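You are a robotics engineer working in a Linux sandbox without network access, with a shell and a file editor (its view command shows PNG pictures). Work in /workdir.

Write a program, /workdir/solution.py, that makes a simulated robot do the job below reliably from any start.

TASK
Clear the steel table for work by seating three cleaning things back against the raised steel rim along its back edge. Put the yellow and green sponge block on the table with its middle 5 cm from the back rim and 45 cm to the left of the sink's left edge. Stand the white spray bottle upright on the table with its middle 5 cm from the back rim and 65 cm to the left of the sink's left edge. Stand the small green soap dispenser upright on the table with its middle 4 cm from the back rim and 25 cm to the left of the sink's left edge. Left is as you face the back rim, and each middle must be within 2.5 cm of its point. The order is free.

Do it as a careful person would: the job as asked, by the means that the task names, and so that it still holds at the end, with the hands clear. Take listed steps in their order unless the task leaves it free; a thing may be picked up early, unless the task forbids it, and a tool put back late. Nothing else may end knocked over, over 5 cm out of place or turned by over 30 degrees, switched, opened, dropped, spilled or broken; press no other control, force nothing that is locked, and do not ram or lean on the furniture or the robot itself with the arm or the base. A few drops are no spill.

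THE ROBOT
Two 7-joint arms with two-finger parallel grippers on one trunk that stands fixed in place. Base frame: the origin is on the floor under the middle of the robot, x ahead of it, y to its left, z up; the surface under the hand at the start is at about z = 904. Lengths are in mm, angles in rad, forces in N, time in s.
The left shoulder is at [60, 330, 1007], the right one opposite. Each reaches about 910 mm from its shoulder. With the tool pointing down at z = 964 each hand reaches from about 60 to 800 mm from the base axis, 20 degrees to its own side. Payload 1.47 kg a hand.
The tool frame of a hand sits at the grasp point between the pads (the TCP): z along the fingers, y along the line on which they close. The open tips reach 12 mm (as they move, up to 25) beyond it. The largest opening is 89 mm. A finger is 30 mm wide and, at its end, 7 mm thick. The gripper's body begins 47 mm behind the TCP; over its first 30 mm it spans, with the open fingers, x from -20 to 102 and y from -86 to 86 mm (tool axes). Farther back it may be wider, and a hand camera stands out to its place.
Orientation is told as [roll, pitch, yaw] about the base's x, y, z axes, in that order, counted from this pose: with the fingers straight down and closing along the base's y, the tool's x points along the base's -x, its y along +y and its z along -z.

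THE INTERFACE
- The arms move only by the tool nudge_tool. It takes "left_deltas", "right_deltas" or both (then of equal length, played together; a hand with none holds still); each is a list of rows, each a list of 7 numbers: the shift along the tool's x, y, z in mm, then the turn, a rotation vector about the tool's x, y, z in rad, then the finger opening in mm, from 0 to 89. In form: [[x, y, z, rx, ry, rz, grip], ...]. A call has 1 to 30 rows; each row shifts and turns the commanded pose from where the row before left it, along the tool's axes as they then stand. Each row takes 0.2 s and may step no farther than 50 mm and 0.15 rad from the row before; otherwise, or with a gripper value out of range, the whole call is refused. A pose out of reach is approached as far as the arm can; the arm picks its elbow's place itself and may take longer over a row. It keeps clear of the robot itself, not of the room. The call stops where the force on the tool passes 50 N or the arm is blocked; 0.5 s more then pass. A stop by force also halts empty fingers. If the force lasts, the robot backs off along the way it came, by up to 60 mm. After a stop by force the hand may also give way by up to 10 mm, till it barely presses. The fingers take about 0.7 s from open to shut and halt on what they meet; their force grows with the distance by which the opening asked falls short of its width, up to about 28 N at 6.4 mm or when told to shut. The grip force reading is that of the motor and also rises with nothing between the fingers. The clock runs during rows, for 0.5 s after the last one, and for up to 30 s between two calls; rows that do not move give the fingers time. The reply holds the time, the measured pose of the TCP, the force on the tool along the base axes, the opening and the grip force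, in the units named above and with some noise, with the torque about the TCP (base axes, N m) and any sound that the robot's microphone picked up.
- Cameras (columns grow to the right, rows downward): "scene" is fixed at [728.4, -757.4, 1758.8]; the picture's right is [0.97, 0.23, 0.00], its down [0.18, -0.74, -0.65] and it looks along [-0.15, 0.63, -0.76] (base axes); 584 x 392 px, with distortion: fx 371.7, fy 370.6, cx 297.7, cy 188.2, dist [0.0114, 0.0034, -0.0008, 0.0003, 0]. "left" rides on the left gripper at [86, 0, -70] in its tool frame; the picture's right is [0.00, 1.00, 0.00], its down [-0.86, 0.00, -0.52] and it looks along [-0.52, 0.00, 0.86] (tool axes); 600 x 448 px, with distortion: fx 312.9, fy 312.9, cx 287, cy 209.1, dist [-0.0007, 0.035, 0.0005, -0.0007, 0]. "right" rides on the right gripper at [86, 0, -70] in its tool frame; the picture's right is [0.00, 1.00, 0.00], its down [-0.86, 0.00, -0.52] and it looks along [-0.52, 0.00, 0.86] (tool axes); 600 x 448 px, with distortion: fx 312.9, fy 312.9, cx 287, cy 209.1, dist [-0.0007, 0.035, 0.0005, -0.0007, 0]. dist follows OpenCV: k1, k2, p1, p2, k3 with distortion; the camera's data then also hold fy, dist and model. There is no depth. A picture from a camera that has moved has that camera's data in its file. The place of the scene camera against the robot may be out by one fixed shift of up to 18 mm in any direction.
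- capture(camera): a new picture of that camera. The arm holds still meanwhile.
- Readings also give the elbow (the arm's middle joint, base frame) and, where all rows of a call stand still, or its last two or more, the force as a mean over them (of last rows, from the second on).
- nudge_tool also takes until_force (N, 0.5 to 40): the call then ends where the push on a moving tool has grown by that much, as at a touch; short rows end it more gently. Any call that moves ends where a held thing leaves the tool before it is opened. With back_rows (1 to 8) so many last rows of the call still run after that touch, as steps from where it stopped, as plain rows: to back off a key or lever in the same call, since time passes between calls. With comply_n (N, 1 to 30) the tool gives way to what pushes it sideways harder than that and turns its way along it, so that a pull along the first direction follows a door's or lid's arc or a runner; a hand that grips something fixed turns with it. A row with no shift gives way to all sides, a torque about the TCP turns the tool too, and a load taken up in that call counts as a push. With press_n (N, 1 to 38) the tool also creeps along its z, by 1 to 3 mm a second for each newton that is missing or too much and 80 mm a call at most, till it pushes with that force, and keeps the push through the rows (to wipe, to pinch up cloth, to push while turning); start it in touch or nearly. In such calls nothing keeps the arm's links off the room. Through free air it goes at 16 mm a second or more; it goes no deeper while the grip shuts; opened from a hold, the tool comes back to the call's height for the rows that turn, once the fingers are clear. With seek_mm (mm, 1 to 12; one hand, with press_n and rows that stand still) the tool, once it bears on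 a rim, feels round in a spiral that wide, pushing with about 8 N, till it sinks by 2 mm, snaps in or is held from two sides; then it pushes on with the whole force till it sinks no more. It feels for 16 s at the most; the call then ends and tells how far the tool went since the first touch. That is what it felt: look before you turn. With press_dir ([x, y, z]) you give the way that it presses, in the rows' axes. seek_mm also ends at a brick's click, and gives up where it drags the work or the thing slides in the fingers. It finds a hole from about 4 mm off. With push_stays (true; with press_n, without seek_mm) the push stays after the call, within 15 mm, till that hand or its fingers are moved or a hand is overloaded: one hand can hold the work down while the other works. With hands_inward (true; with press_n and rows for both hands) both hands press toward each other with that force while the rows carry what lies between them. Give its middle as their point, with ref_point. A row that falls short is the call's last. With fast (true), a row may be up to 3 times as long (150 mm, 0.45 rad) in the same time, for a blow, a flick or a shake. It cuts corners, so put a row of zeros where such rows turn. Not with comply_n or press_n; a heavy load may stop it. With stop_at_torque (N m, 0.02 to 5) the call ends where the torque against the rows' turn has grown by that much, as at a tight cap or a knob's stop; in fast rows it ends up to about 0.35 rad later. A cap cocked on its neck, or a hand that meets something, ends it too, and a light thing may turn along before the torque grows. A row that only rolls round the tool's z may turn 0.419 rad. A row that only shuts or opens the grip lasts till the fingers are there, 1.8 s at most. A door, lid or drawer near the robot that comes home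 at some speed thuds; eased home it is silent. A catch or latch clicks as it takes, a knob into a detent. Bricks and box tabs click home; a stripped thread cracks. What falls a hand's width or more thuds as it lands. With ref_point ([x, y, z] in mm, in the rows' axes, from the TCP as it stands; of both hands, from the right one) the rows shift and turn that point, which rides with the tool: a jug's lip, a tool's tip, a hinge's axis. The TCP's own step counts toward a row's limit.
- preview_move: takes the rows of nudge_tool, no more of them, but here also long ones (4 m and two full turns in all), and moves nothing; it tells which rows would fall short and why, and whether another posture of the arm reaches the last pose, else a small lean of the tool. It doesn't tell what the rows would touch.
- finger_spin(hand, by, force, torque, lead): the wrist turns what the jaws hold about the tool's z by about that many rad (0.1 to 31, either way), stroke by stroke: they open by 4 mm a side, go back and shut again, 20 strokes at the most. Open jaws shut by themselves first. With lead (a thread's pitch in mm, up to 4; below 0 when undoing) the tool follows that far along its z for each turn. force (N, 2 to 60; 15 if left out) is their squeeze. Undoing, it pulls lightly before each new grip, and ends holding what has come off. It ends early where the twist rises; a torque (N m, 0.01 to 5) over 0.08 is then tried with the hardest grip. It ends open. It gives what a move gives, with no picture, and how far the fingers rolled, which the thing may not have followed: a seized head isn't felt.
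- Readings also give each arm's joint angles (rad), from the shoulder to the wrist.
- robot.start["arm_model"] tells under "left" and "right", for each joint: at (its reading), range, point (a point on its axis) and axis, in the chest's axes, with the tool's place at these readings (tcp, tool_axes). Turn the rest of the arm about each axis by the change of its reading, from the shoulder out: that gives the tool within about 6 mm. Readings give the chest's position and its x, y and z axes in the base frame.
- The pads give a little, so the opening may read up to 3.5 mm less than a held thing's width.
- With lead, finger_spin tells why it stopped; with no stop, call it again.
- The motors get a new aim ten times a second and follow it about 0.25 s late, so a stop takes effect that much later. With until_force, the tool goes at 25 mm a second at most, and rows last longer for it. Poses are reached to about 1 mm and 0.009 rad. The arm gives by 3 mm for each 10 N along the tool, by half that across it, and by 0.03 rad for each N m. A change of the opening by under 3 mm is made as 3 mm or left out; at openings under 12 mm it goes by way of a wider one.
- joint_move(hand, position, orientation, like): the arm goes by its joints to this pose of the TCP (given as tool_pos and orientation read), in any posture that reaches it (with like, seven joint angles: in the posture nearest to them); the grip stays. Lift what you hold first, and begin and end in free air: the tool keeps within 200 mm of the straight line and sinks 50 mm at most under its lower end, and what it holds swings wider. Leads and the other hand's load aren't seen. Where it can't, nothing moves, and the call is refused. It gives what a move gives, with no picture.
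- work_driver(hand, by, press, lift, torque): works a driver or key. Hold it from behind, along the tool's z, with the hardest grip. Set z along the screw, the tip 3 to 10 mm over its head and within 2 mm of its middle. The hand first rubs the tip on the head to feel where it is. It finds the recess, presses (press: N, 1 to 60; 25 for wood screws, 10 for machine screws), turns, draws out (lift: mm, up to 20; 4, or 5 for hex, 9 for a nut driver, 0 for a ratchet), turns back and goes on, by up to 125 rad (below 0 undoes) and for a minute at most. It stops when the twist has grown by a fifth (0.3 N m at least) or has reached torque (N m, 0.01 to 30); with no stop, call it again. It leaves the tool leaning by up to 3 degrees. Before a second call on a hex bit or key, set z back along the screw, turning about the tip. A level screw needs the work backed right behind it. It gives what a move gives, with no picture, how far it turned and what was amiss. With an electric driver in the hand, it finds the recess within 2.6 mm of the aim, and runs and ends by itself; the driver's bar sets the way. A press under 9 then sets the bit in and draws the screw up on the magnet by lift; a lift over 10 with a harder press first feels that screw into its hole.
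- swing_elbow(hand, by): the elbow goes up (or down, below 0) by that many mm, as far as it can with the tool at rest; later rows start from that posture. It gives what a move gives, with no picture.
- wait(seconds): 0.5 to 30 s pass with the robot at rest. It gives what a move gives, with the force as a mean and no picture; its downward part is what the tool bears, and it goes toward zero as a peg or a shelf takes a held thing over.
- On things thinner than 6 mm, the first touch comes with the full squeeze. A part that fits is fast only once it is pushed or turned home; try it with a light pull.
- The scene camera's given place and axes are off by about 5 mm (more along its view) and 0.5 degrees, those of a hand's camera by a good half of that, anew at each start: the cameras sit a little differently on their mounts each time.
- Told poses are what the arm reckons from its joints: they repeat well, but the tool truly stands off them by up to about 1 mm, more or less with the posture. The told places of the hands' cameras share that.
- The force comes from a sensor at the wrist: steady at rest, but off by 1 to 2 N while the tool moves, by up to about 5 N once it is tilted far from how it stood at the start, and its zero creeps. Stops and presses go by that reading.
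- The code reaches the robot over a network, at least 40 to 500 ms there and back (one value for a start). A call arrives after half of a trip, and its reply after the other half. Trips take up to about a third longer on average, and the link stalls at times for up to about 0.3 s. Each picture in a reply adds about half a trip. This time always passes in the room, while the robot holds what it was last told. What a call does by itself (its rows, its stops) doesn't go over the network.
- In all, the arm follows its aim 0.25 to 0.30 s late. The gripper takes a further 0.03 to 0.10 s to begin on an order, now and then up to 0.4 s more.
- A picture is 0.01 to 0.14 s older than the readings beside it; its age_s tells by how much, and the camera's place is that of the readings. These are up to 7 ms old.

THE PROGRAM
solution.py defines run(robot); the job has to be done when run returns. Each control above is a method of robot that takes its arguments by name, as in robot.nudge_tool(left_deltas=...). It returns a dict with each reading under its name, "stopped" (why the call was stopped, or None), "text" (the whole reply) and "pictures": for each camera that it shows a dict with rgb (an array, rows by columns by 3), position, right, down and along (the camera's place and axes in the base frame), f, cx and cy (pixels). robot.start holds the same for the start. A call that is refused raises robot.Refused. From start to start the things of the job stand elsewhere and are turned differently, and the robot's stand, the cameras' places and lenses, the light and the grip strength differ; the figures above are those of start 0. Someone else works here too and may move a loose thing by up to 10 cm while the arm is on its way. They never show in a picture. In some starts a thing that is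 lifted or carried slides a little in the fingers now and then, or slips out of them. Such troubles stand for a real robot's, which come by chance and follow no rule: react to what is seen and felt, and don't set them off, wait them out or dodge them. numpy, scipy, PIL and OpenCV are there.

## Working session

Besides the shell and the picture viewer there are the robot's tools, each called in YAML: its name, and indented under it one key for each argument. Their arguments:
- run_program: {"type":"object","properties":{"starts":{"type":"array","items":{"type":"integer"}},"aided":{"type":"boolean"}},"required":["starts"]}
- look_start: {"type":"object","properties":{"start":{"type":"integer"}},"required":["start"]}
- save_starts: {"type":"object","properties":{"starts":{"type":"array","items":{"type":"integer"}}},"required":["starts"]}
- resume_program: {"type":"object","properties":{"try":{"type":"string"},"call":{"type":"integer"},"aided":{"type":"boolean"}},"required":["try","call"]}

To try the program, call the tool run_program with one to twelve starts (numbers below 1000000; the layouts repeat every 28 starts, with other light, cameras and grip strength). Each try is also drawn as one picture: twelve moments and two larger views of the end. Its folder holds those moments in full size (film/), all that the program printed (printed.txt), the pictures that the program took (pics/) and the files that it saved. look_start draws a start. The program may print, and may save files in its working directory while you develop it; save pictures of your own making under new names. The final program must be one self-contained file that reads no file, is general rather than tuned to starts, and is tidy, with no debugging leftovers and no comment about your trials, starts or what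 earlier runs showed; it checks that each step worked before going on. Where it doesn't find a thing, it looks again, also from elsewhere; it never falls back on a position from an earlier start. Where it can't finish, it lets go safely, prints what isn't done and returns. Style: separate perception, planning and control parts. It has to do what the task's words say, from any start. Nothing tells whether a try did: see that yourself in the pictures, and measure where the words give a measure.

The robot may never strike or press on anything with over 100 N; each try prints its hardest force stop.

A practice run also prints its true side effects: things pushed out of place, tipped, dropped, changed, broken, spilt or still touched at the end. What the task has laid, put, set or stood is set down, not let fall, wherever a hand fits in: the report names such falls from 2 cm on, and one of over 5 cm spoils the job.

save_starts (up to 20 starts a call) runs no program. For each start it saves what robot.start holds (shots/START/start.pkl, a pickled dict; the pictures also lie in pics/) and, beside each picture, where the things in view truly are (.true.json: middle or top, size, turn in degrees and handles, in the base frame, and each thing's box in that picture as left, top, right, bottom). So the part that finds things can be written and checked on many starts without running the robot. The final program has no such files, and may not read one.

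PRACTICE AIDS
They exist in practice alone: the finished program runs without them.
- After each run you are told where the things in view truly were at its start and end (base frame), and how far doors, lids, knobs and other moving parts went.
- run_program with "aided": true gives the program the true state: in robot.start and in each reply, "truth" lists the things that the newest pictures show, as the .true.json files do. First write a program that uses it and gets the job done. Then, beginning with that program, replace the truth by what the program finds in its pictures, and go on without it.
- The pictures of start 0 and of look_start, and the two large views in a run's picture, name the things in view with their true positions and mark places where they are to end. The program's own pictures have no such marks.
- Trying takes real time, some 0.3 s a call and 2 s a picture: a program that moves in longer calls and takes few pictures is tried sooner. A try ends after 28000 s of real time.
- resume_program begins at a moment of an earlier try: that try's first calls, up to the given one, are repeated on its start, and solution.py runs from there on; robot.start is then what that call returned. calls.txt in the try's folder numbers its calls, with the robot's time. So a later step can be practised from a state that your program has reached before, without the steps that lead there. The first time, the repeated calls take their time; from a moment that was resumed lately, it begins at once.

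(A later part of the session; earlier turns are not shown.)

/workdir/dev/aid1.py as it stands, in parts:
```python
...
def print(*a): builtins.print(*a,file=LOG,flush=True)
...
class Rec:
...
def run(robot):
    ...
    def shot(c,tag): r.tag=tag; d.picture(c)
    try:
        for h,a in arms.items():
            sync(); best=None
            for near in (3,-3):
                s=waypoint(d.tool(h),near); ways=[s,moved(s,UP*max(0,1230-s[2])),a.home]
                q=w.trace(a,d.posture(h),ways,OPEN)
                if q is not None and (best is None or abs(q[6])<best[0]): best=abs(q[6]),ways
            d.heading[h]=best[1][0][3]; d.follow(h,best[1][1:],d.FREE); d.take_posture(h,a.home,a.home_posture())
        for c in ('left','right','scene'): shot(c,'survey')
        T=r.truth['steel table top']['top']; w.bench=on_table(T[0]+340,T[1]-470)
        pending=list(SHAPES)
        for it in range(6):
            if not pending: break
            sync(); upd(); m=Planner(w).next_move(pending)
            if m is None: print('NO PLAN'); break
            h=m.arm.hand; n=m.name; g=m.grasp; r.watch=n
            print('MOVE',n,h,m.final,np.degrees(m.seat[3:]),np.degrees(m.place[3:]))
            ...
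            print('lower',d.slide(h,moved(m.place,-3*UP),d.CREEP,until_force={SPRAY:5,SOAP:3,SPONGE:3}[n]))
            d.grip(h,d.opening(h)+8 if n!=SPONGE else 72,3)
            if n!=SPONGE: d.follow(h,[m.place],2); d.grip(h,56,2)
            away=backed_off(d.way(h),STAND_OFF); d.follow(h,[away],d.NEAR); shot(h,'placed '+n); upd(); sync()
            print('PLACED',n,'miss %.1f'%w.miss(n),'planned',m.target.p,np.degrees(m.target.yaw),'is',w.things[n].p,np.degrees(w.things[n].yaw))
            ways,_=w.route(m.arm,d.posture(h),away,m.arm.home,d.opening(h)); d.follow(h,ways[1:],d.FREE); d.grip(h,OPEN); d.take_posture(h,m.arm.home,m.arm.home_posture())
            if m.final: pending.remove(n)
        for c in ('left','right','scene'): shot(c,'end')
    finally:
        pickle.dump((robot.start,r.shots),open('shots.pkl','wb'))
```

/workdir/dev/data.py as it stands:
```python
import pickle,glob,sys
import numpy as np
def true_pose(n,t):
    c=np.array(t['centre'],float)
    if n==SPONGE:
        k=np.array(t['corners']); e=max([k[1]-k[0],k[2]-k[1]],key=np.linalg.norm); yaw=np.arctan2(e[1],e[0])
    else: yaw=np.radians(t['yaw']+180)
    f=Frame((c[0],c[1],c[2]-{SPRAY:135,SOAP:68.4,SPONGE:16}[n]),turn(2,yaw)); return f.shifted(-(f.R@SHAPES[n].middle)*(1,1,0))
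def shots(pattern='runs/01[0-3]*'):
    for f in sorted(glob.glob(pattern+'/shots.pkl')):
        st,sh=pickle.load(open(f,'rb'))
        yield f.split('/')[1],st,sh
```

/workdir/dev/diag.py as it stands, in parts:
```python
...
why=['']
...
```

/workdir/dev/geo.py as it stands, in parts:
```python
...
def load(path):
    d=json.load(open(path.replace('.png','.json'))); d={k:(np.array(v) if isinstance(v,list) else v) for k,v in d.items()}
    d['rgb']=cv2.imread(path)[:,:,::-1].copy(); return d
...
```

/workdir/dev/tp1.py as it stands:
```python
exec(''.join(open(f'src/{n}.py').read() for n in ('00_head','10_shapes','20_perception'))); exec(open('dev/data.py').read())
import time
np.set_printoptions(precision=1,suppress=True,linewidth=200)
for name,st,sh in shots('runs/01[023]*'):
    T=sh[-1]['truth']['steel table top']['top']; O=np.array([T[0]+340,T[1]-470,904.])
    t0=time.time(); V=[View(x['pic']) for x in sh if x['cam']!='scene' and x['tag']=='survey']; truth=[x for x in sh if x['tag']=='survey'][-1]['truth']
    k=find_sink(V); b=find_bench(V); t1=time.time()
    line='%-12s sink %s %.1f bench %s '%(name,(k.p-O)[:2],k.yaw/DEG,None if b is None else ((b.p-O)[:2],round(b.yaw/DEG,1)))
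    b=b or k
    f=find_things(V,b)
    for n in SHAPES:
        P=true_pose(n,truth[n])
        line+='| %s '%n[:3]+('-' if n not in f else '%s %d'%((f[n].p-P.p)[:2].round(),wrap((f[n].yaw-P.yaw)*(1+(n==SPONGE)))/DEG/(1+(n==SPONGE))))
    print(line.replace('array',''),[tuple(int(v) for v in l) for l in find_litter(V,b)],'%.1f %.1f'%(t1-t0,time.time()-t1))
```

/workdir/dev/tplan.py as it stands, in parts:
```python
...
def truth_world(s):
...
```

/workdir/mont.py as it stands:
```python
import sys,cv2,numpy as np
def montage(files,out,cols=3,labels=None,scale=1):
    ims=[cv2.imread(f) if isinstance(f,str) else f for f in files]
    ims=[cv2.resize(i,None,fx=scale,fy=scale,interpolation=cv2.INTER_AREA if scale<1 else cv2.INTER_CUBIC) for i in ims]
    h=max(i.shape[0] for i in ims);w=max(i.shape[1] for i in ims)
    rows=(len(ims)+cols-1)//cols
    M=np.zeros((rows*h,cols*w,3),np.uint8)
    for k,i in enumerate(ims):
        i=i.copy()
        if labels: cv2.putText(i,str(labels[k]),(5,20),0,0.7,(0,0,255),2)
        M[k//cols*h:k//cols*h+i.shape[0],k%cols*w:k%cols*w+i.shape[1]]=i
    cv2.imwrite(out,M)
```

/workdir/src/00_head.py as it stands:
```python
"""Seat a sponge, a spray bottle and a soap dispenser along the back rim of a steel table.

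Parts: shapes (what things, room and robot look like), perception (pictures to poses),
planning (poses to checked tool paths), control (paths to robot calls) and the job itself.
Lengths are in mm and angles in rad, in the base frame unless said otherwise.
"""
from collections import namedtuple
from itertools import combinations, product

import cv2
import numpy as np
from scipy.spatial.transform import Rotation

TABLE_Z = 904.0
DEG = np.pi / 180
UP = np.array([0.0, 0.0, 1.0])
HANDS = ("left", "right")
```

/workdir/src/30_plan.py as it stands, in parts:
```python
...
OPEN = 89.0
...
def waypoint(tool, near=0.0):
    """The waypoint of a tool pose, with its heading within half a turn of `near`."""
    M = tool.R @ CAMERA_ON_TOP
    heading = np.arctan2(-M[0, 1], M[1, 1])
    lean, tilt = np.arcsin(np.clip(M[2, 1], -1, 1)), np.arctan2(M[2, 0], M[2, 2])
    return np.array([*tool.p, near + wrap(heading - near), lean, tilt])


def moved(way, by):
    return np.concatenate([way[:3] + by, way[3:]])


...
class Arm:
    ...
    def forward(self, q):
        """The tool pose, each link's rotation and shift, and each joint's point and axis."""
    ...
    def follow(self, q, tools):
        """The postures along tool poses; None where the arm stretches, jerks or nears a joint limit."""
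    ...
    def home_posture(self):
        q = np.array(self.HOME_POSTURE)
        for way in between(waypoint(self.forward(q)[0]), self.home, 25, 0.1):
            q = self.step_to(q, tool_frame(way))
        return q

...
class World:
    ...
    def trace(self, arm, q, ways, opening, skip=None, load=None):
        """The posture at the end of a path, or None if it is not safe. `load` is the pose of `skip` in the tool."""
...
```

View /workdir/start0/pics/000_scene.png

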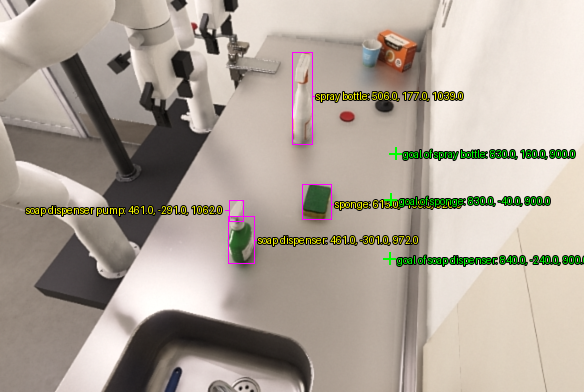

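```bash
cd /workdir && OMP_NUM_THREADS=1 timeout 560 python dev/tp1.py
```

```text
010_start0   sink [0.  2.8] 0.0 bench (([-0.7,  2.8]), np.float64(0.0)) | spr -| soa -| spo [-2.  2.] 0 [(637, 301, 27, 8), (754, 386, 34, 30)] 4.0 1.0
012_start10  sink [-5.  5.] 0.0 bench (([0.3, 5. ]), np.float64(0.0)) | spr -| soa [ 1. -3.] 19| spo [-1.  3.] 0 [(595, 251, 28, 8), (805, 337, 34, 30)] 3.8 1.0
012_start11  sink [  4.2 -11.5] -1.9 bench (([-0.7,  1.1]), np.float64(0.0)) | spr -| soa [5. 4.] -178| spo [6. 4.] -1 [(713, 338, 34, 30), (405, 381, 30, 8)] 3.5 1.0
012_start12  sink [5. 2.] 0.0 bench (([2.8, 2. ]), np.float64(0.0)) | spr -| soa [ 3. -3.] 0| spo - [(755, 383, 35, 30), (316, 293, 30, 8)] 3.9 0.8
012_start13  sink [-2.8 12. ] 0.0 bench (([-2.1, 12. ]), np.float64(0.0)) | spr -| soa [-1.  4.] 4| spo [-2.  2.] 0 [(446, 328, 29, 8), (754, 483, 36, 30)] 3.5 0.8
012_start3   sink [0.  4.2] 0.0 bench (([3.4, 4.2]), np.float64(0.0)) | spr [157. 199.] -87| soa [ 3. -3.] 1| spo [ 3. -3.] 0 [(708, 533, 36, 30)] 3.3 0.6
012_start4   sink [-1.5  1.5] 0.0 bench (([3.3, 1.5]), np.float64(0.0)) | spr [1. 2.] 7| soa [ 1. -1.] 13| spo [-1.  2.] 0 [(620, 304, 27, 8), (756, 389, 34, 30)] 3.5 1.5
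012_start5   sink [0.  7.2] 0.0 bench (([6. , 7.2]), np.float64(0.0)) | spr [ 3. -4.] 0| soa [2. 2.] 1| spo [5. 2.] -1 [(809, 385, 34, 30), (498, 130, 30, 8)] 3.7 1.0
012_start6   sink [0.  1.5] 0.0 bench (([0.6, 1.5]), np.float64(0.0)) | spr -| soa -| spo [ 1. -0.] 0 [(705, 629, 36, 30), (469, 544, 28, 8)] 5.1 0.6
012_start7   sink [-5.   4.2] 0.0 bench (([0.8, 4.2]), np.float64(0.0)) | spr [1. 2.] -3| soa [1. 0.] -168| spo [-4.  4.] 0 [(398, 266, 29, 8), (707, 438, 35, 30)] 3.4 0.8
012_start8   sink [4.2 1.5] -1.6 bench (([-1.8, 12.4]), np.float64(0.0)) | spr [ 1. -0.] -3| soa [4. 4.] 20| spo [2. 1.] 1 [(469, 250, 29, 8), (708, 336, 34, 30)] 2.9 1.0
013_start10  sink [-5.8  5. ] 0.0 bench (([0.1, 5. ]), np.float64(0.0)) | spr -| soa [ 3. -3.] 27| spo [0. 2.] 0 [(595, 250, 28, 8), (805, 336, 35, 30)] 2.9 0.9
013_start14  sink [0. 0.] 0.0 bench (([-0.2,  0. ]), np.float64(0.0)) | spr -| soa [-7.  1.] 178| spo [-6.  0.] -1 [(704, 635, 36, 30), (197, 544, 28, 8)] 3.4 0.7
013_start15  sink [5.8 5. ] 0.0 bench (([6.2, 5. ]), np.float64(0.0)) | spr -| soa -| spo [6. 1.] 0 [(496, 143, 29, 8), (805, 389, 33, 30)] 3.8 1.0
013_start16  sink [-3.5  7.2] 0.0 bench (([-2.5,  7.2]), np.float64(0.0)) | spr -| soa [-4.  5.] 4| spo [-4.  6.] 0 [(704, 340, 35, 30), (274, 249, 30, 8)] 3.3 1.1
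013_start17  sink [-2.8  2.2] 0.0 bench (([3.8, 2.2]), np.float64(0.0)) | spr [ 5. -6.] 0| soa [ 1. -3.] 1| spo [ 3. -5.] -1 [(713, 387, 35, 30), (397, 140, 30, 8)] 3.6 1.2
013_start18  sink [ 4.2 -9.2] -2.0 bench (([2.3, 4.2]), np.float64(0.0)) | spr -| soa -| spo [ 3. -5.] 0 [(762, 331, 34, 30), (384, 244, 28, 8)] 3.6 0.9
013_start19  sink [2.8 1.5] 0.0 bench (([1. , 1.5]), np.float64(0.0)) | spr -| soa [ 2. -4.] 5| spo [-2. -8.] 0 [(705, 732, 38, 30), (397, 505, 30, 8)] 4.0 0.5
013_start20  sink [-2.2  1.5] 0.0 bench (([3.1, 1.5]), np.float64(0.0)) | spr -| soa [4. 2.] -12| spo [ 4. -2.] 0 [(710, 534, 36, 30), (332, 450, 31, 8)] 3.6 0.9
013_start5   sink [0.  7.2] 0.0 bench (([6.8, 7.2]), np.float64(0.0)) | spr [ 4. -3.] 0| soa [2. 1.] 0| spo [4. 2.] 0 [(809, 385, 34, 30), (498, 130, 30, 8)] 3.1 1.0
013_start8   sink [5.  1.5] -2.0 bench (([-1.7, 14.9]), np.float64(0.0)) | spr [2. 1.] -1| soa [3. 4.] 18| spo [1. 2.] 0 [(469, 250, 29, 8), (707, 337, 34, 30)] 3.5 1.0
```

```bash
cd /workdir && python - <<'E'
import sys,pickle,cv2
sys.path.insert(0,'.')
from mont import montage
ims=[];lab=[]
for r in ['013_start14','012_start3','013_start8']:
    st,sh=pickle.load(open(f'runs/{r}/shots.pkl','rb'))
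    for x in sh:
        if x['tag']=='survey': ims.append(x['pic']['rgb'][...,::-1].copy()); lab.append(r[4:]+x['cam'])
montage(ims,'v/a.png',3,lab)
E
```

```text
(no output)
```

View /workdir/v/a.png

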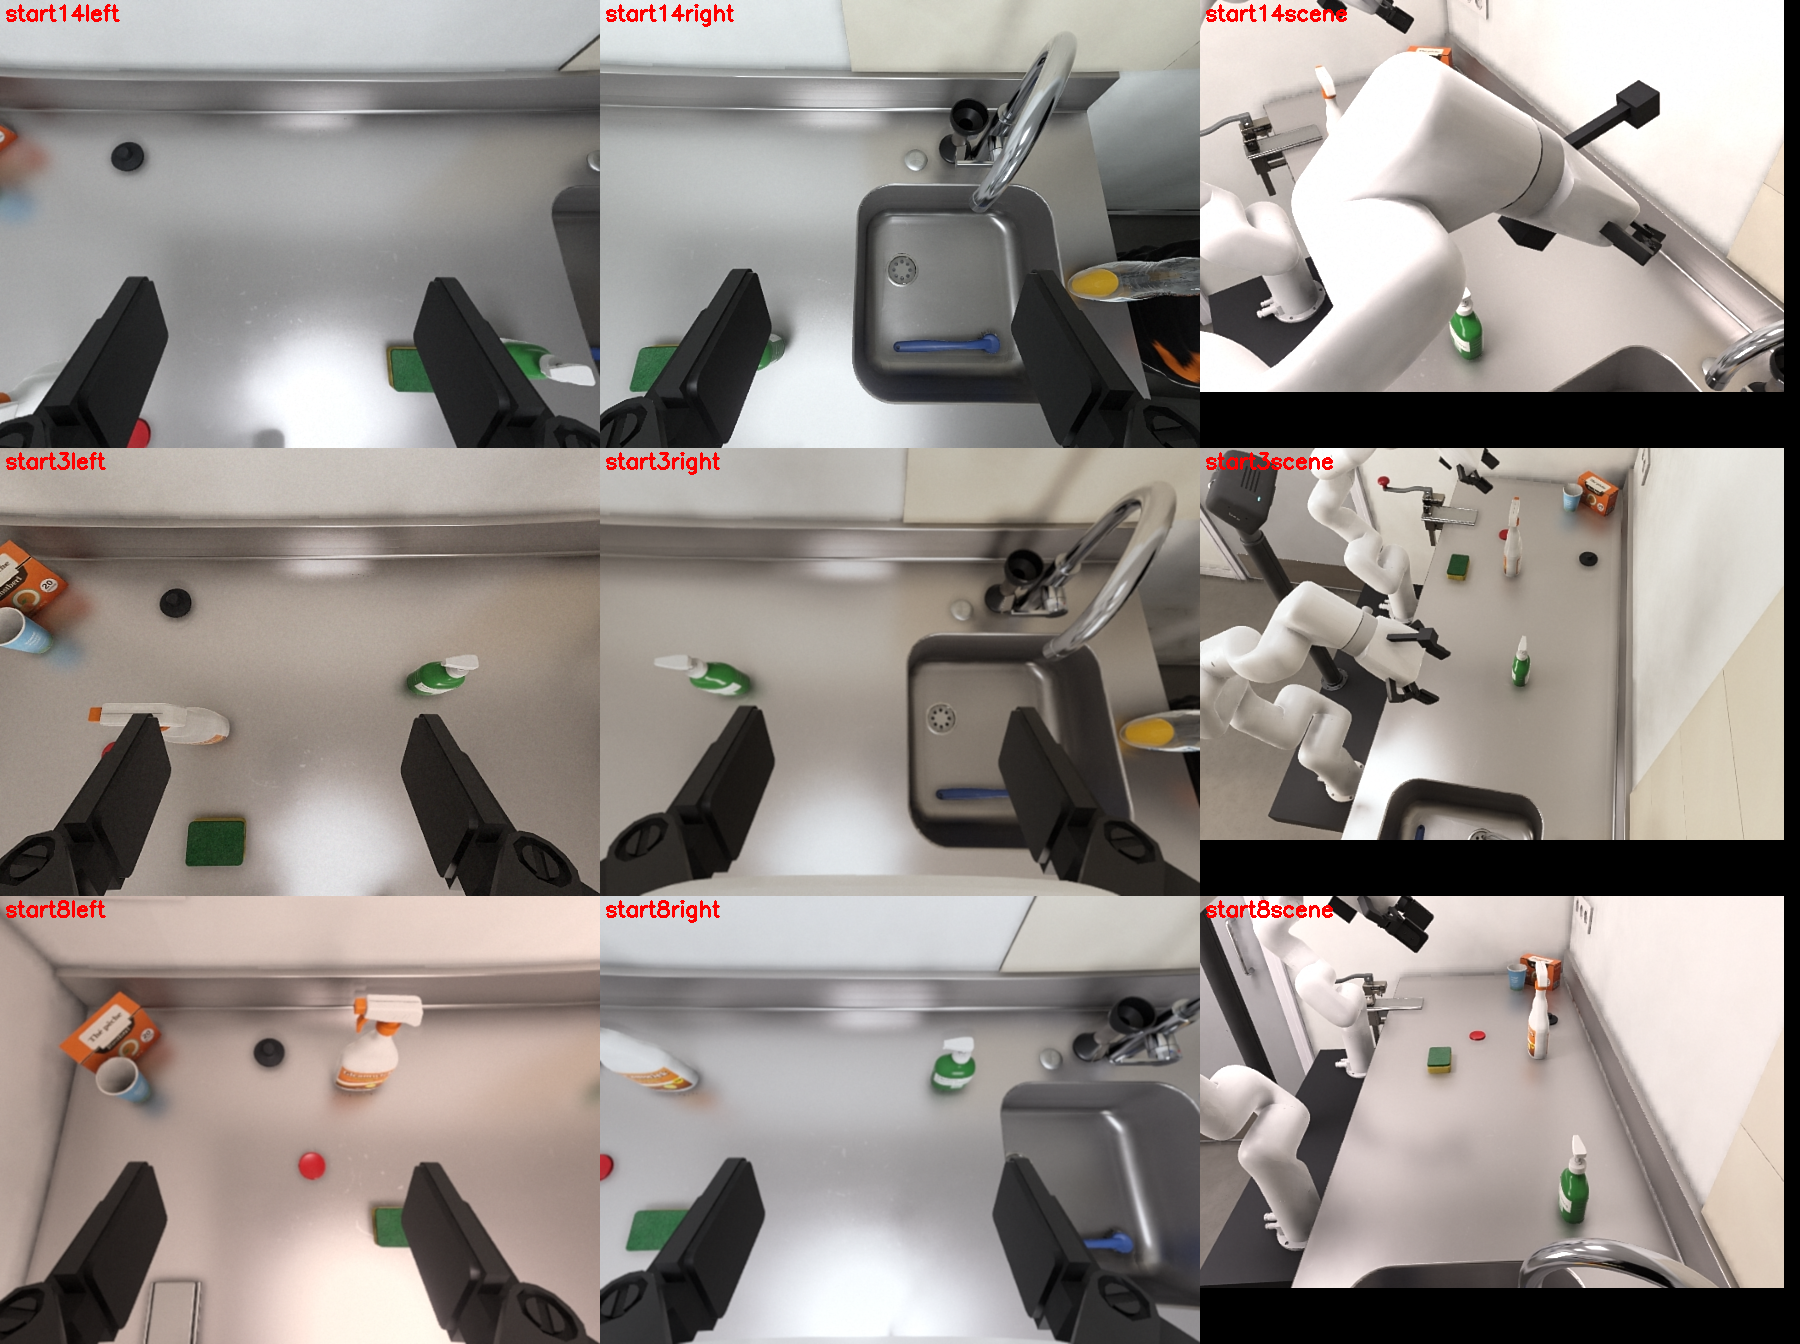

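```bash
cd /workdir && cat > dev/mv.py <<'E'
exec(''.join(open(f'src/{n}.py').read() for n in ('00_head','10_shapes'))); exec(open('dev/data.py').read())
for name,st,sh in shots():
    t0={t['name']:t for t in st['truth']}
    out=[]
    for x in sh:
        for n,t in x['truth'].items():
            if n not in t0: t0[n]=t; continue
            k='centre' if 'centre' in t else 'top' if 'top' in t else None
            if k is None: continue
            d=np.linalg.norm(np.array(t[k])-t0[n][k])
            if d>6 and not any(w in x['tag'] for w in ('lifted','held','slid','placed','lost','gripped')) and 'pump' not in n and 'trigger' not in n: out.append((x['tag'],n,t0[n][k],t[k]))
            t0[n]=t
    print(name,out)
E
python dev/mv.py; cat runs/013_start14/calls.txt | head -5; ls runs/013_start14/film; python -c "
import pickle
st,sh=pickle.load(open('/workdir/runs/013_start14/shots.pkl','rb'))
print(st.keys()); print([t['name'] for t in st['truth']]); print({k:(v if k!='rgb' else v.shape) for k,v in st['pictures']['scene'].items()})"
```

```text
010_start0 []
011_start1 []
011_start3 []
011_start4 []
011_start5 []
011_start6 []
011_start7 []
011_start8 []
011_start9 []
012_start10 []
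012_start11 []
012_start12 []
012_start13 []
012_start3 []
012_start4 []
012_start5 []
012_start6 []
012_start7 []
012_start8 []
013_start10 []
013_start14 []
013_start15 []
013_start16 []
013_start17 []
013_start18 []
013_start19 []
013_start20 []
013_start5 []
013_start8 []
1 0.9 s nudge_tool
2 5.0 s nudge_tool
3 9.0 s nudge_tool
4 10.1 s joint_move
5 11.4 s nudge_tool
00_0s.png
01_16s.png
02_28s.png
03_41s.png
04_61s.png
05_78s.png
06_101s.png
07_123s.png
08_149s.png
09_165s.png
10_198s.png
11_216s.png
dict_keys(['stopped', 'text', 'clock', 'left_tool_pos', 'left_orientation', 'left_force', 'left_moment', 'left_opening', 'left_finger_force', 'left_joint angles', 'left_elbow', 'right_tool_pos', 'right_orientation', 'right_force', 'right_moment', 'right_opening', 'right_finger_force', 'right_joint angles', 'right_elbow', 'chest position', 'chest axes', 'truth', 'pictures', 'arm_model'])
['sponge', 'steel table top', 'spray bottle', 'soap dispenser', 'soap dispenser pump', 'red jar lid']
{'position': array([ 136.5, -518.2, 1746.7]), 'right': array([ 0.8653, -0.5012,  0.    ]), 'down': array([-0.33  , -0.5697, -0.7527]), 'along': array([ 0.3773,  0.6513, -0.6584]), 'f': 471.9, 'cx': 297.7, 'cy': 188.2, 'fy': 470.5, 'dist': array([ 0.0114,  0.0034, -0.0008,  0.0003,  0.    ]), 'model': 'radial', 'age_s': 0.079, 'rgb': (392, 584, 3)}
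```

```bash
cd /workdir && cat > dev/sv.py <<'E'
src=open('dev/tplan.py').read().split("if __name__")[0]; exec(src)
LOOK={'left':[(330,260,1400,-70,55),(330,360,1400,55,55)],'right':[(330,-260,1400,70,55),(400,-420,1414,-20,42)]}
for s in (8,0,14,19,2):
    w=truth_world(s)
    for h,a in w.arms.items():
        for x,y,z,hd,t in LOOK[h]:
            way=np.array([x,y,z,hd*DEG,0,t*DEG]); q=w.trace(a,w.postures[h],[a.home,way],OPEN); q2=None if q is None else w.trace(a,q,[way,a.home],OPEN)
            print(s,w.bench.p[:2],h,hd,q,None if q2 is None else q2-w.postures[h])
E
OMP_NUM_THREADS=1 python dev/sv.py
```

```text
8 [ 830. -540.] left -70 [ 0.7  -0.75 -0.48  1.65  0.43  1.58 -0.85] [-0.01 -0.    0.    0.    0.01 -0.   -0.  ]
8 [ 830. -540.] left 55 [-0.55 -0.83  0.42  1.72 -0.34  1.49  0.72] [ 0.01 -0.   -0.    0.   -0.01 -0.    0.  ]
8 [ 830. -540.] right 70 [ 0.7  -0.75 -0.48  1.65  0.43  1.58 -0.85] [-0.01 -0.    0.    0.    0.01 -0.   -0.  ]
8 [ 830. -540.] right -20 [-0.17 -0.53 -0.01  1.49 -0.12  1.46  0.14] [-0. -0.  0. -0.  0.  0. -0.]
0 [ 880. -490.] left -70 [ 0.7  -0.75 -0.48  1.65  0.43  1.58 -0.85] [-0.01 -0.    0.    0.    0.01 -0.   -0.  ]
0 [ 880. -490.] left 55 [-0.55 -0.83  0.42  1.72 -0.34  1.49  0.72] [ 0.01 -0.   -0.    0.   -0.01 -0.    0.  ]
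0 [ 880. -490.] right 70 [ 0.7  -0.75 -0.48  1.65  0.43  1.58 -0.85] [-0.01 -0.    0.    0.    0.01 -0.   -0.  ]
0 [ 880. -490.] right -20 [-0.17 -0.53 -0.01  1.49 -0.12  1.46  0.14] [-0. -0.  0. -0.  0.  0. -0.]
14 [ 830. -240.] left -70 [ 0.7  -0.75 -0.48  1.65  0.43  1.58 -0.85] [-0.01 -0.    0.    0.    0.01 -0.   -0.  ]
14 [ 830. -240.] left 55 [-0.55 -0.83  0.42  1.72 -0.34  1.49  0.72] [ 0.01 -0.   -0.    0.   -0.01 -0.    0.  ]
14 [ 830. -240.] right 70 [ 0.7  -0.75 -0.48  1.65  0.43  1.58 -0.85] [-0.01 -0.    0.    0.    0.01 -0.   -0.  ]
14 [ 830. -240.] right -20 [-0.17 -0.53 -0.01  1.49 -0.12  1.46  0.14] [-0. -0.  0. -0.  0.  0. -0.]
19 [ 830. -140.] left -70 [ 0.7  -0.75 -0.48  1.65  0.43  1.58 -0.85] [-0.01 -0.    0.    0.    0.01 -0.   -0.  ]
19 [ 830. -140.] left 55 [-0.55 -0.83  0.42  1.72 -0.34  1.49  0.72] [ 0.01 -0.   -0.    0.   -0.01 -0.    0.  ]
19 [ 830. -140.] right 70 [ 0.7  -0.75 -0.48  1.65  0.43  1.58 -0.85] [-0.01 -0.    0.    0.    0.01 -0.   -0.  ]
19 [ 830. -140.] right -20 [-0.17 -0.53 -0.01  1.49 -0.12  1.46  0.14] [-0. -0.  0. -0.  0.  0. -0.]
2 [ 930. -340.] left -70 [ 0.7  -0.75 -0.48  1.65  0.43  1.58 -0.85] [-0.01 -0.    0.    0.    0.01 -0.   -0.  ]
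2 [ 930. -340.] left 55 [-0.55 -0.83  0.42  1.72 -0.34  1.49  0.72] [ 0.01 -0.   -0.    0.   -0.01 -0.    0.  ]
2 [ 930. -340.] right 70 [ 0.7  -0.75 -0.48  1.65  0.43  1.58 -0.85] [-0.01 -0.    0.    0.    0.01 -0.   -0.  ]
2 [ 930. -340.] right -20 [-0.17 -0.53 -0.01  1.49 -0.12  1.46  0.14] [-0. -0.  0. -0.  0.  0. -0.]
```

```bash
cd /workdir && python - <<'E'
s=open('dev/aid1.py').read()
i=s.index("        for c in ('left','right','scene'): shot(c,'survey')"); j=s.index("    finally:")
s=s[:i]+'''        LOOK={'left':[(330,260,1400,-70,55),(330,360,1400,55,55)],'right':[(330,-260,1400,70,55),(400,-420,1414,-20,42)]}
        for h,a in arms.items():
            shot(h,'home')
            for k,(x,y,z,hd,t) in enumerate(LOOK[h]):
                d.follow(h,[np.array([x,y,z,hd*DEG,0,t*DEG])],d.FREE); shot(h,'look%d'%k)
            d.follow(h,[a.home],d.FREE)
'''+s[j:]
open('dev/aid2.py','w').write(s)
E
cat src/00_head.py src/10_shapes.py src/30_plan.py src/40_control.py dev/aid2.py > solution.py
```

```text
(no output)
```

run_program:
  starts: [0,2,3,6,8,12,14,18,19,22,23,24]
  aided: true

```text
start 0: the program ran to its end; ended at 40 s after 20 calls; force stops 0; side effects: none; picture: runs/014_start0/film.png
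truly, at the start (base frame, mm): sponge middle [615.0, -109.0, 920.0]; steel table top top [540.0, -20.0, 904.0], turned -90.0 degrees; spray bottle middle [506.0, 177.0, 1039.0], turned -90.0 degrees; soap dispenser middle [461.0, -301.0, 972.0], turned -90.0 degrees; soap dispenser pump middle [461.0, -291.0, 1062.0], slid to -0.0 (shut 0.0, open 13.0)
truly, at the end (base frame, mm): sponge middle [615.0, -109.0, 920.0]; steel table top top [540.0, -20.0, 904.0], turned -90.0 degrees; spray bottle middle [506.0, 177.0, 1039.0], turned -90.0 degrees; soap dispenser middle [461.0, -301.0, 972.0], turned -90.0 degrees; soap dispenser pump middle [461.0, -291.0, 1062.0], slid to -0.0 (shut 0.0, open 13.0)
truly, parts that move: soap dispenser pump slides from 0 (shut) to 13 (open) mm: -0 at the start, -0 to -0 on the way, -0 at the end; spray bottle trigger turns from 0 (shut) to 20 (open) degrees: -0 at the start, -0 to -0 on the way, -0 at the end

start 2: the program crashed; ended at 10 s after 4 calls; force stops 0; side effects: none; picture: runs/014_start2/film.png
truly, at the start (base frame, mm): sponge middle [783.0, -123.0, 920.0]; steel table top top [590.0, 130.0, 904.0], turned -90.0 degrees; spray bottle middle [640.0, 240.0, 1039.0], turned -90.0 degrees; soap dispenser middle [497.0, 32.0, 972.0], turned -90.0 degrees; soap bottle cap middle [545.0, -780.0, 1156.0], turned -78.0 degrees; soap bottle flip lid middle [552.0, -815.0, 1165.0], turned to 152.0 degrees (shut 0.0, open 165.0); dish soap bottle middle [545.0, -780.0, 1029.0], turned -78.0 degrees; tap spout middle [732.0, -564.0, 1200.0], turned to 0.0 degrees (shut 0.0, open 140.0); soap dispenser pump middle [497.0, 42.0, 1062.0], slid to -0.0 (shut 0.0, open 13.0); spray bottle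 trigger middle [640.0, 277.0, 1129.0], turned to -0.0 degrees (shut 0.0, open 20.0); tap lever middle [747.0, -555.0, 1003.0], turned to 0.0 degrees (shut 0.0, open 42.0); tap temperature knob middle [758.0, -603.0, 1003.0], turned to -0.0 degrees (shut 0.0, open 90.0); sink overflow tube middle [827.0, -543.0, 971.0], turned -76.0 degrees
truly, at the end (base frame, mm): sponge middle [783.0, -123.0, 920.0]; steel table top top [590.0, 130.0, 904.0], turned -90.0 degrees; spray bottle middle [640.0, 240.0, 1039.0], turned -90.0 degrees; soap dispenser middle [497.0, 32.0, 972.0], turned -90.0 degrees; soap bottle cap middle [545.0, -780.0, 1156.0], turned -78.0 degrees; soap bottle flip lid middle [552.0, -815.0, 1165.0], turned to 152.0 degrees (shut 0.0, open 165.0); dish soap bottle middle [545.0, -780.0, 1029.0], turned -78.0 degrees; tap spout middle [732.0, -564.0, 1200.0], turned to 0.0 degrees (shut 0.0, open 140.0); tap lever middle [747.0, -555.0, 1003.0], turned to 0.0 degrees (shut 0.0, open 42.0); tap temperature knob middle [758.0, -603.0, 1003.0], turned to -0.0 degrees (shut 0.0, open 90.0); spray bottle trigger middle [640.0, 277.0, 1129.0], turned to -0.0 degrees (shut 0.0, open 20.0); sink overflow tube middle [827.0, -543.0, 971.0], turned -76.0 degrees; soap dispenser pump middle [497.0, 42.0, 1062.0], slid to -0.0 (shut 0.0, open 13.0)
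truly, parts that move: soap bottle flip lid turns from 0 (shut) to 165 (open) degrees: 152 at the start, 152 to 152 on the way, 152 at the end; tap spout turns from 0 (shut) to 140 (open) degrees: 0 at the start, 0 to 0 on the way, 0 at the end; soap dispenser pump slides from 0 (shut) to 13 (open) mm: -0 at the start, -0 to -0 on the way, -0 at the end; spray bottle trigger turns from 0 (shut) to 20 (open) degrees: -0 at the start, -0 to -0 on the way, -0 at the end; tap lever turns from 0 (shut) to 42 (open) degrees: 0 at the start, 0 to 0 on the way, 0 at the end; tap temperature knob turns from 0 (shut) to 90 (open) degrees: -0 at the start, -0 to -0 on the way, -0 at the end
Traceback (most recent call last):
  File "solution.py", line 804, in run
    d.heading[h]=best[1][0][3]; d.follow(h,best[1][1:],d.FREE); d.take_posture(h,a.home,a.home_posture())
                 ~~~~^^^
TypeError: 'NoneType' object is not subscriptable

start 3: the program ran to its end; ended at 40 s after 20 calls; force stops 0; side effects: none; picture: runs/014_start3/film.png
truly, at the start (base frame, mm): sponge middle [258.0, 418.0, 920.0]; steel table top top [490.0, 130.0, 904.0], turned -90.0 degrees; spray bottle middle [446.0, 463.0, 1039.0], turned -90.0 degrees; soap dispenser middle [534.0, 19.0, 972.0], turned -90.0 degrees; soap dispenser pump middle [534.0, 29.0, 1062.0], slid to -0.0 (shut 0.0, open 13.0); spray bottle trigger middle [446.0, 500.0, 1129.0], turned to -0.0 degrees (shut 0.0, open 20.0)
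truly, at the end (base frame, mm): sponge middle [258.0, 418.0, 920.0]; steel table top top [490.0, 130.0, 904.0], turned -90.0 degrees; spray bottle middle [446.0, 463.0, 1039.0], turned -90.0 degrees; soap dispenser middle [534.0, 19.0, 972.0], turned -90.0 degrees; spray bottle trigger middle [446.0, 500.0, 1129.0], turned to -0.0 degrees (shut 0.0, open 20.0); tap spout middle [632.0, -564.0, 1200.0], turned to 0.0 degrees (shut 0.0, open 140.0)
truly, parts that move: soap dispenser pump slides from 0 (shut) to 13 (open) mm: -0 at the start, -0 to -0 on the way, -0 at the end; spray bottle trigger turns from 0 (shut) to 20 (open) degrees: -0 at the start, -0 to -0 on the way, -0 at the end; tap spout turns from 0 (shut) to 140 (open) degrees: 0 at the start, 0 to 0 on the way, 0 at the end

start 6: the program ran to its end; ended at 42 s after 20 calls; force stops 0; side effects: none; picture: runs/014_start6/film.png
truly, at the start (base frame, mm): sponge middle [706.0, 148.0, 920.0]; steel table top top [490.0, 230.0, 904.0], turned -90.0 degrees; spray bottle middle [396.0, 442.0, 1039.0], turned -90.0 degrees; soap dispenser middle [331.0, -15.0, 972.0], turned -90.0 degrees; soap dispenser pump middle [331.0, -5.0, 1062.0], slid to -0.0 (shut 0.0, open 13.0); spray bottle trigger middle [396.0, 479.0, 1129.0], turned to -0.0 degrees (shut 0.0, open 20.0)
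truly, at the end (base frame, mm): sponge middle [706.0, 148.0, 920.0]; steel table top top [490.0, 230.0, 904.0], turned -90.0 degrees; spray bottle middle [396.0, 442.0, 1039.0], turned -90.0 degrees; soap dispenser middle [331.0, -15.0, 972.0], turned -90.0 degrees; tap spout middle [632.0, -464.0, 1200.0], turned to 0.0 degrees (shut 0.0, open 140.0)
truly, parts that move: soap dispenser pump slides from 0 (shut) to 13 (open) mm: -0 at the start, -0 to -0 on the way, -0 at the end; spray bottle trigger turns from 0 (shut) to 20 (open) degrees: -0 at the start, -0 to -0 on the way, -0 at the end; tap spout turns from 0 (shut) to 140 (open) degrees: 0 at the start, 0 to 0 on the way, 0 at the end; soap bottle flip lid turns from 0 (shut) to 165 (open) degrees: 152 at the start, 152 to 152 on the way, 152 at the end

start 8: the program ran to its end; ended at 40 s after 20 calls; force stops 0; side effects: none; picture: runs/014_start8/film.png
truly, at the start (base frame, mm): sponge middle [360.0, 94.0, 920.0]; steel table top top [490.0, -70.0, 904.0], turned -90.0 degrees; spray bottle middle [653.0, 151.0, 1039.0], turned -90.0 degrees; soap dispenser middle [652.0, -432.0, 972.0], turned -90.0 degrees; spray bottle trigger middle [653.0, 188.0, 1129.0], turned to -0.0 degrees (shut 0.0, open 20.0); red jar lid middle [470.0, 250.0, 907.0], turned -90.0 degrees; soap dispenser pump middle [652.0, -422.0, 1062.0], slid to -0.0 (shut 0.0, open 13.0)
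truly, at the end (base frame, mm): sponge middle [360.0, 94.0, 920.0]; steel table top top [490.0, -70.0, 904.0], turned -90.0 degrees; spray bottle middle [653.0, 151.0, 1039.0], turned -90.0 degrees; soap dispenser middle [652.0, -432.0, 972.0], turned -90.0 degrees; spray bottle trigger middle [653.0, 188.0, 1129.0], turned to -0.0 degrees (shut 0.0, open 20.0); soap dispenser pump middle [652.0, -422.0, 1062.0], slid to -0.0 (shut 0.0, open 13.0)
truly, parts that move: spray bottle trigger turns from 0 (shut) to 20 (open) degrees: -0 at the start, -0 to -0 on the way, -0 at the end; soap dispenser pump slides from 0 (shut) to 13 (open) mm: -0 at the start, -0 to -0 on the way, -0 at the end

start 12: the program ran to its end; ended at 40 s after 20 calls; force stops 0; side effects: none; picture: runs/014_start12/film.png
truly, at the start (base frame, mm): sponge middle [311.0, 4.0, 920.0]; steel table top top [540.0, -20.0, 904.0], turned -90.0 degrees; spray bottle middle [400.0, 356.0, 1039.0], turned -90.0 degrees; soap dispenser middle [411.0, -174.0, 972.0], turned -90.0 degrees; soap dispenser pump middle [411.0, -164.0, 1062.0], slid to -0.0 (shut 0.0, open 13.0); red jar lid middle [319.0, 300.0, 907.0], turned -90.0 degrees
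truly, at the end (base frame, mm): sponge middle [311.0, 4.0, 920.0]; steel table top top [540.0, -20.0, 904.0], turned -90.0 degrees; spray bottle middle [400.0, 356.0, 1039.0], turned -90.0 degrees; soap dispenser middle [411.0, -174.0, 972.0], turned -90.0 degrees; soap dispenser pump middle [411.0, -164.0, 1062.0], slid to -0.0 (shut 0.0, open 13.0)
truly, parts that move: soap dispenser pump slides from 0 (shut) to 13 (open) mm: -0 at the start, -0 to -0 on the way, -0 at the end

start 14: the program ran to its end; ended at 42 s after 20 calls; force stops 0; side effects: none; picture: runs/014_start14/film.png
truly, at the start (base frame, mm): sponge middle [304.0, 72.0, 920.0]; steel table top top [490.0, 230.0, 904.0], turned -90.0 degrees; spray bottle middle [303.0, 621.0, 1039.0], turned -90.0 degrees; soap dispenser middle [329.0, -76.0, 972.0], turned -90.0 degrees; soap dispenser pump middle [329.0, -66.0, 1062.0], slid to -0.0 (shut 0.0, open 13.0); red jar lid middle [202.0, 550.0, 907.0], turned -90.0 degrees
truly, at the end (base frame, mm): sponge middle [304.0, 72.0, 920.0]; steel table top top [490.0, 230.0, 904.0], turned -90.0 degrees; spray bottle middle [303.0, 621.0, 1039.0], turned -90.0 degrees; soap dispenser middle [329.0, -76.0, 972.0], turned -90.0 degrees; tap spout middle [632.0, -464.0, 1200.0], turned to 0.0 degrees (shut 0.0, open 140.0); soap dispenser pump middle [329.0, -66.0, 1062.0], slid to -0.0 (shut 0.0, open 13.0)
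truly, parts that move: soap dispenser pump slides from 0 (shut) to 13 (open) mm: -0 at the start, -0 to -0 on the way, -0 at the end; tap spout turns from 0 (shut) to 140 (open) degrees: 0 at the start, 0 to 0 on the way, 0 at the end; soap bottle flip lid turns from 0 (shut) to 165 (open) degrees: 152 at the start, 152 to 152 on the way, 152 at the end

start 18: the program ran to its end; ended at 46 s after 20 calls; force stops 0; side effects: none; picture: runs/014_start18/film.png
truly, at the start (base frame, mm): sponge middle [442.0, -176.0, 920.0]; steel table top top [540.0, -70.0, 904.0], turned -90.0 degrees; spray bottle middle [396.0, 73.0, 1039.0], turned -90.0 degrees; soap dispenser middle [592.0, -298.0, 972.0], turned -90.0 degrees; spray bottle trigger middle [396.0, 109.0, 1129.0], turned to -0.0 degrees (shut 0.0, open 20.0); soap dispenser pump middle [592.0, -288.0, 1062.0], slid to -0.0 (shut 0.0, open 13.0); red jar lid middle [384.0, 250.0, 907.0], turned -90.0 degrees
truly, at the end (base frame, mm): sponge middle [442.0, -176.0, 920.0]; steel table top top [540.0, -70.0, 904.0], turned -90.0 degrees; spray bottle middle [396.0, 73.0, 1039.0], turned -90.0 degrees; soap dispenser middle [592.0, -298.0, 972.0], turned -90.0 degrees; soap dispenser pump middle [592.0, -288.0, 1062.0], slid to -0.0 (shut 0.0, open 13.0)
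truly, parts that move: spray bottle trigger turns from 0 (shut) to 20 (open) degrees: -0 at the start, -0 to -0 on the way, -0 at the end; soap dispenser pump slides from 0 (shut) to 13 (open) mm: -0 at the start, -0 to -0 on the way, -0 at the end

start 19: the program ran to its end; ended at 43 s after 20 calls; force stops 0; side effects: none; picture: runs/014_start19/film.png
truly, at the start (base frame, mm): sponge middle [220.0, 163.0, 920.0]; steel table top top [490.0, 330.0, 904.0], turned -90.0 degrees; spray bottle middle [281.0, 572.0, 1039.0], turned -90.0 degrees; soap dispenser middle [354.0, 80.0, 972.0], turned -90.0 degrees; soap dispenser pump middle [354.0, 90.0, 1062.0], slid to -0.0 (shut 0.0, open 13.0); spray bottle trigger middle [281.0, 608.0, 1129.0], turned to -0.0 degrees (shut 0.0, open 20.0); red jar lid middle [398.0, 512.0, 907.0], turned -90.0 degrees
truly, at the end (base frame, mm): sponge middle [220.0, 163.0, 920.0]; steel table top top [490.0, 330.0, 904.0], turned -90.0 degrees; spray bottle middle [281.0, 572.0, 1039.0], turned -90.0 degrees; soap dispenser middle [354.0, 80.0, 972.0], turned -90.0 degrees; tap spout middle [632.0, -364.0, 1200.0], turned to 0.0 degrees (shut 0.0, open 140.0); soap bottle cap middle [445.0, -580.0, 1156.0], turned -78.0 degrees; soap bottle flip lid middle [452.0, -615.0, 1165.0], turned to 152.0 degrees (shut 0.0, open 165.0); soap dispenser pump middle [354.0, 90.0, 1062.0], slid to -0.0 (shut 0.0, open 13.0); spray bottle trigger middle [281.0, 608.0, 1129.0], turned to -0.0 degrees (shut 0.0, open 20.0)
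truly, parts that move: soap dispenser pump slides from 0 (shut) to 13 (open) mm: -0 at the start, -0 to -0 on the way, -0 at the end; spray bottle trigger turns from 0 (shut) to 20 (open) degrees: -0 at the start, -0 to -0 on the way, -0 at the end; tap spout turns from 0 (shut) to 140 (open) degrees: 0 at the start, 0 to 0 on the way, 0 at the end; soap bottle flip lid turns from 0 (shut) to 165 (open) degrees: 152 at the start, 152 to 152 on the way, 152 at the end

start 22: the program ran to its end; ended at 42 s after 20 calls; force stops 0; side effects: none; picture: runs/014_start22/film.png
truly, at the start (base frame, mm): sponge middle [428.0, -172.0, 920.0]; steel table top top [590.0, -70.0, 904.0], turned -90.0 degrees; spray bottle middle [493.0, 76.0, 1039.0], turned -90.0 degrees; soap dispenser middle [522.0, -216.0, 972.0], turned -90.0 degrees; spray bottle trigger middle [493.0, 113.0, 1129.0], turned to -0.0 degrees (shut 0.0, open 20.0); soap dispenser pump middle [522.0, -206.0, 1062.0], slid to -0.0 (shut 0.0, open 13.0); red jar lid middle [304.0, 250.0, 907.0], turned -90.0 degrees
truly, at the end (base frame, mm): sponge middle [428.0, -172.0, 920.0]; steel table top top [590.0, -70.0, 904.0], turned -90.0 degrees; spray bottle middle [493.0, 76.0, 1039.0], turned -90.0 degrees; soap dispenser middle [522.0, -216.0, 972.0], turned -90.0 degrees; soap dispenser pump middle [522.0, -206.0, 1062.0], slid to -0.0 (shut 0.0, open 13.0)
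truly, parts that move: spray bottle trigger turns from 0 (shut) to 20 (open) degrees: -0 at the start, -0 to -0 on the way, -0 at the end; soap dispenser pump slides from 0 (shut) to 13 (open) mm: -0 at the start, -0 to -0 on the way, -0 at the end

start 23: the program ran to its end; ended at 42 s after 20 calls; force stops 0; side effects: none; picture: runs/014_start23/film.png
truly, at the start (base frame, mm): sponge middle [316.0, 136.0, 920.0]; steel table top top [490.0, -70.0, 904.0], turned -90.0 degrees; spray bottle middle [499.0, 349.0, 1039.0], turned -90.0 degrees; soap dispenser middle [291.0, -182.0, 972.0], turned -90.0 degrees; soap dispenser pump middle [291.0, -172.0, 1062.0], slid to -0.0 (shut 0.0, open 13.0); spray bottle trigger middle [499.0, 386.0, 1129.0], turned to -0.0 degrees (shut 0.0, open 20.0); red jar lid middle [398.0, 285.0, 907.0], turned -90.0 degrees
truly, at the end (base frame, mm): sponge middle [316.0, 136.0, 920.0]; steel table top top [490.0, -70.0, 904.0], turned -90.0 degrees; spray bottle middle [499.0, 349.0, 1039.0], turned -90.0 degrees; soap dispenser middle [291.0, -182.0, 972.0], turned -90.0 degrees; spray bottle trigger middle [499.0, 386.0, 1129.0], turned to -0.0 degrees (shut 0.0, open 20.0); soap dispenser pump middle [291.0, -172.0, 1062.0], slid to -0.0 (shut 0.0, open 13.0)
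truly, parts that move: soap dispenser pump slides from 0 (shut) to 13 (open) mm: -0 at the start, -0 to -0 on the way, -0 at the end; spray bottle trigger turns from 0 (shut) to 20 (open) degrees: -0 at the start, -0 to -0 on the way, -0 at the end

start 24: the program ran to its end; ended at 41 s after 20 calls; force stops 0; side effects: none; picture: runs/014_start24/film.png
truly, at the start (base frame, mm): sponge middle [442.0, -296.0, 920.0]; steel table top top [490.0, -70.0, 904.0], turned -90.0 degrees; spray bottle middle [618.0, -37.0, 1039.0], turned -90.0 degrees; soap dispenser middle [703.0, -259.0, 972.0], turned -90.0 degrees; spray bottle trigger middle [618.0, 0.0, 1129.0], turned to -0.0 degrees (shut 0.0, open 20.0); red jar lid middle [446.0, 250.0, 907.0], turned -90.0 degrees; soap dispenser pump middle [703.0, -249.0, 1062.0], slid to -0.0 (shut 0.0, open 13.0)
truly, at the end (base frame, mm): sponge middle [442.0, -296.0, 920.0]; steel table top top [490.0, -70.0, 904.0], turned -90.0 degrees; spray bottle middle [618.0, -37.0, 1039.0], turned -90.0 degrees; soap dispenser middle [703.0, -259.0, 972.0], turned -90.0 degrees
truly, parts that move: spray bottle trigger turns from 0 (shut) to 20 (open) degrees: -0 at the start, -0 to -0 on the way, -0 at the end; soap dispenser pump slides from 0 (shut) to 13 (open) mm: -0 at the start, -0 to -0 on the way, -0 at the end
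```

```bash
cd /workdir && cat > dev/sh.py <<'E'
src=open('dev/diag.py').read().split("w=truth_world")[0]; exec(src)
for s in range(28):
    w=truth_world(s); st=pickle.load(open(f'shots/{s}/start.pkl','rb')); w.things={}; w.bench=None; w.litter=[]
    w.postures={h:np.array(st[h+'_joint angles']) for h in HANDS}
    line=str(s)
    for h,a in w.arms.items():
        tool=a.forward(w.postures[h])[0]; line+=' | %s %s q7 %.1f'%(h[0],tool.p.round(),w.postures[h][6])
        for near in (3,-3):
            b=waypoint(tool,near); q=w.trace(a,w.postures[h],[b,moved(b,UP*max(0,1290-b[2])),a.home],OPEN)
            line+=' '+(why[0] if q is None else 'ok%.1f'%np.abs(q-a.home_posture()).max())
        w.postures[h]=a.home_posture()
    print(line)
E
OMP_NUM_THREADS=1 python dev/sh.py
```

```text
0 | l [ 309.   85. 1261.] q7 -2.4 limit7 ok0.2 | r [ 328. -211. 1273.] q7 -2.4 ok0.2 limit7
1 | l [ 343.  189. 1184.] q7 -2.4 limit7 ok0.2 | r [ 365. -140. 1176.] q7 -2.5 ok0.2 limit7
2 | l [ 341.  195. 1251.] q7 -2.4 limit7 ok0.3 | r [ 473. -640. 1178.] q7 2.5 reach reach
3 | l [ 313.  235. 1262.] q7 -2.5 limit7 ok0.1 | r [ 320.    6. 1195.] q7 -2.2 ok0.1 reach
4 | l [ 373.  116. 1217.] q7 -2.5 limit7 ok0.1 | r [ 346. -182. 1262.] q7 -2.5 ok0.2 limit7
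5 | l [ 317.   46. 1189.] q7 -2.3 limit7 ok0.2 | r [ 317. -229. 1213.] q7 -2.4 ok0.2 limit7
6 | l [ 261.  185. 1279.] q7 -2.3 limit7 ok0.0 | r [ 318.  -37. 1230.] q7 -2.3 ok0.1 limit7
7 | l [ 363.  147. 1198.] q7 -2.5 limit7 ok0.2 | r [ 348. -180. 1272.] q7 -2.5 ok0.2 limit7
8 | l [ 302.  109. 1258.] q7 -2.4 limit7 ok0.2 | r [ 328. -215. 1261.] q7 -2.4 ok0.2 limit7
9 | l [ 379.  100. 1178.] q7 -2.5 limit7 ok0.0 | r [ 339. -196. 1171.] q7 -2.4 ok0.2 limit7
10 | l [ 313.   65. 1248.] q7 -2.4 limit7 ok0.3 | r [ 320. -225. 1265.] q7 -2.4 ok0.2 limit7
11 | l [ 308.   91. 1263.] q7 -2.4 limit7 ok0.2 | r [ 410. -279. 1178.] q7 -2.4 limit3 limit7
12 | l [ 370.  129. 1189.] q7 -2.5 limit7 ok0.2 | r [ 327. -329. 1190.] q7 -2.6 ok0.1 limit7
13 | l [ 346.  184. 1173.] q7 -2.4 limit7 ok0.3 | r [ 376. -106. 1236.] q7 -2.5 ok0.2 limit7
14 | l [ 385.  434. 1252.] q7 2.6 ok0.2 limit7 | r [ 319.  -23. 1151.] q7 -2.3 ok0.1 limit7
15 | l [ 370.  128. 1225.] q7 -2.5 limit7 ok0.1 | r [ 346. -183. 1268.] q7 -2.4 ok0.3 limit7
16 | l [ 355.  166. 1247.] q7 -2.5 limit7 ok0.2 | r [ 357. -163. 1177.] q7 -2.4 ok0.2 limit7
17 | l [ 369.  131. 1214.] q7 -2.4 limit7 ok0.2 | r [ 315. -232. 1273.] q7 -2.4 ok0.2 limit7
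18 | l [ 308.   90. 1243.] q7 -2.4 limit7 ok0.2 | r [ 347. -182. 1259.] q7 -2.5 ok0.2 limit7
19 | l [ 322.  332. 1202.] q7 -2.4 limit7 ok0.2 | r [ 319.   28. 1150.] q7 -2.2 ok0.1 reach
20 | l [ 348.  180. 1177.] q7 -2.5 limit7 ok0.1 | r [ 317.  -49. 1261.] q7 -2.3 ok0.1 limit7
21 | l [ 364.  146. 1195.] q7 -2.5 limit7 ok0.1 | r [ 285. -144. 1273.] q7 -2.4 ok0.1 limit7
22 | l [ 383.   84. 1177.] q7 -2.5 limit7 ok0.1 | r [ 316. -231. 1226.] q7 -2.4 ok0.2 limit7
23 | l [ 368.  135. 1219.] q7 -2.5 limit7 ok0.2 | r [ 356. -164. 1229.] q7 -2.4 ok0.3 limit7
24 | l [ 320.   32. 1149.] q7 -2.3 limit7 ok0.1 | r [ 335. -202. 1226.] q7 -2.4 ok0.2 limit7
25 | l [ 349.  176. 1231.] q7 -2.5 limit7 ok0.1 | r [ 296. -122. 1277.] q7 -2.4 ok0.1 limit7
26 | l [ 304.  104. 1276.] q7 -2.4 limit7 ok0.2 | r [ 350. -177. 1177.] q7 -2.4 ok0.2 limit7
27 | l [ 363.  145. 1228.] q7 -2.4 limit7 ok0.3 | r [ 283. -149. 1278.] q7 -2.4 ok0.1 limit7
```

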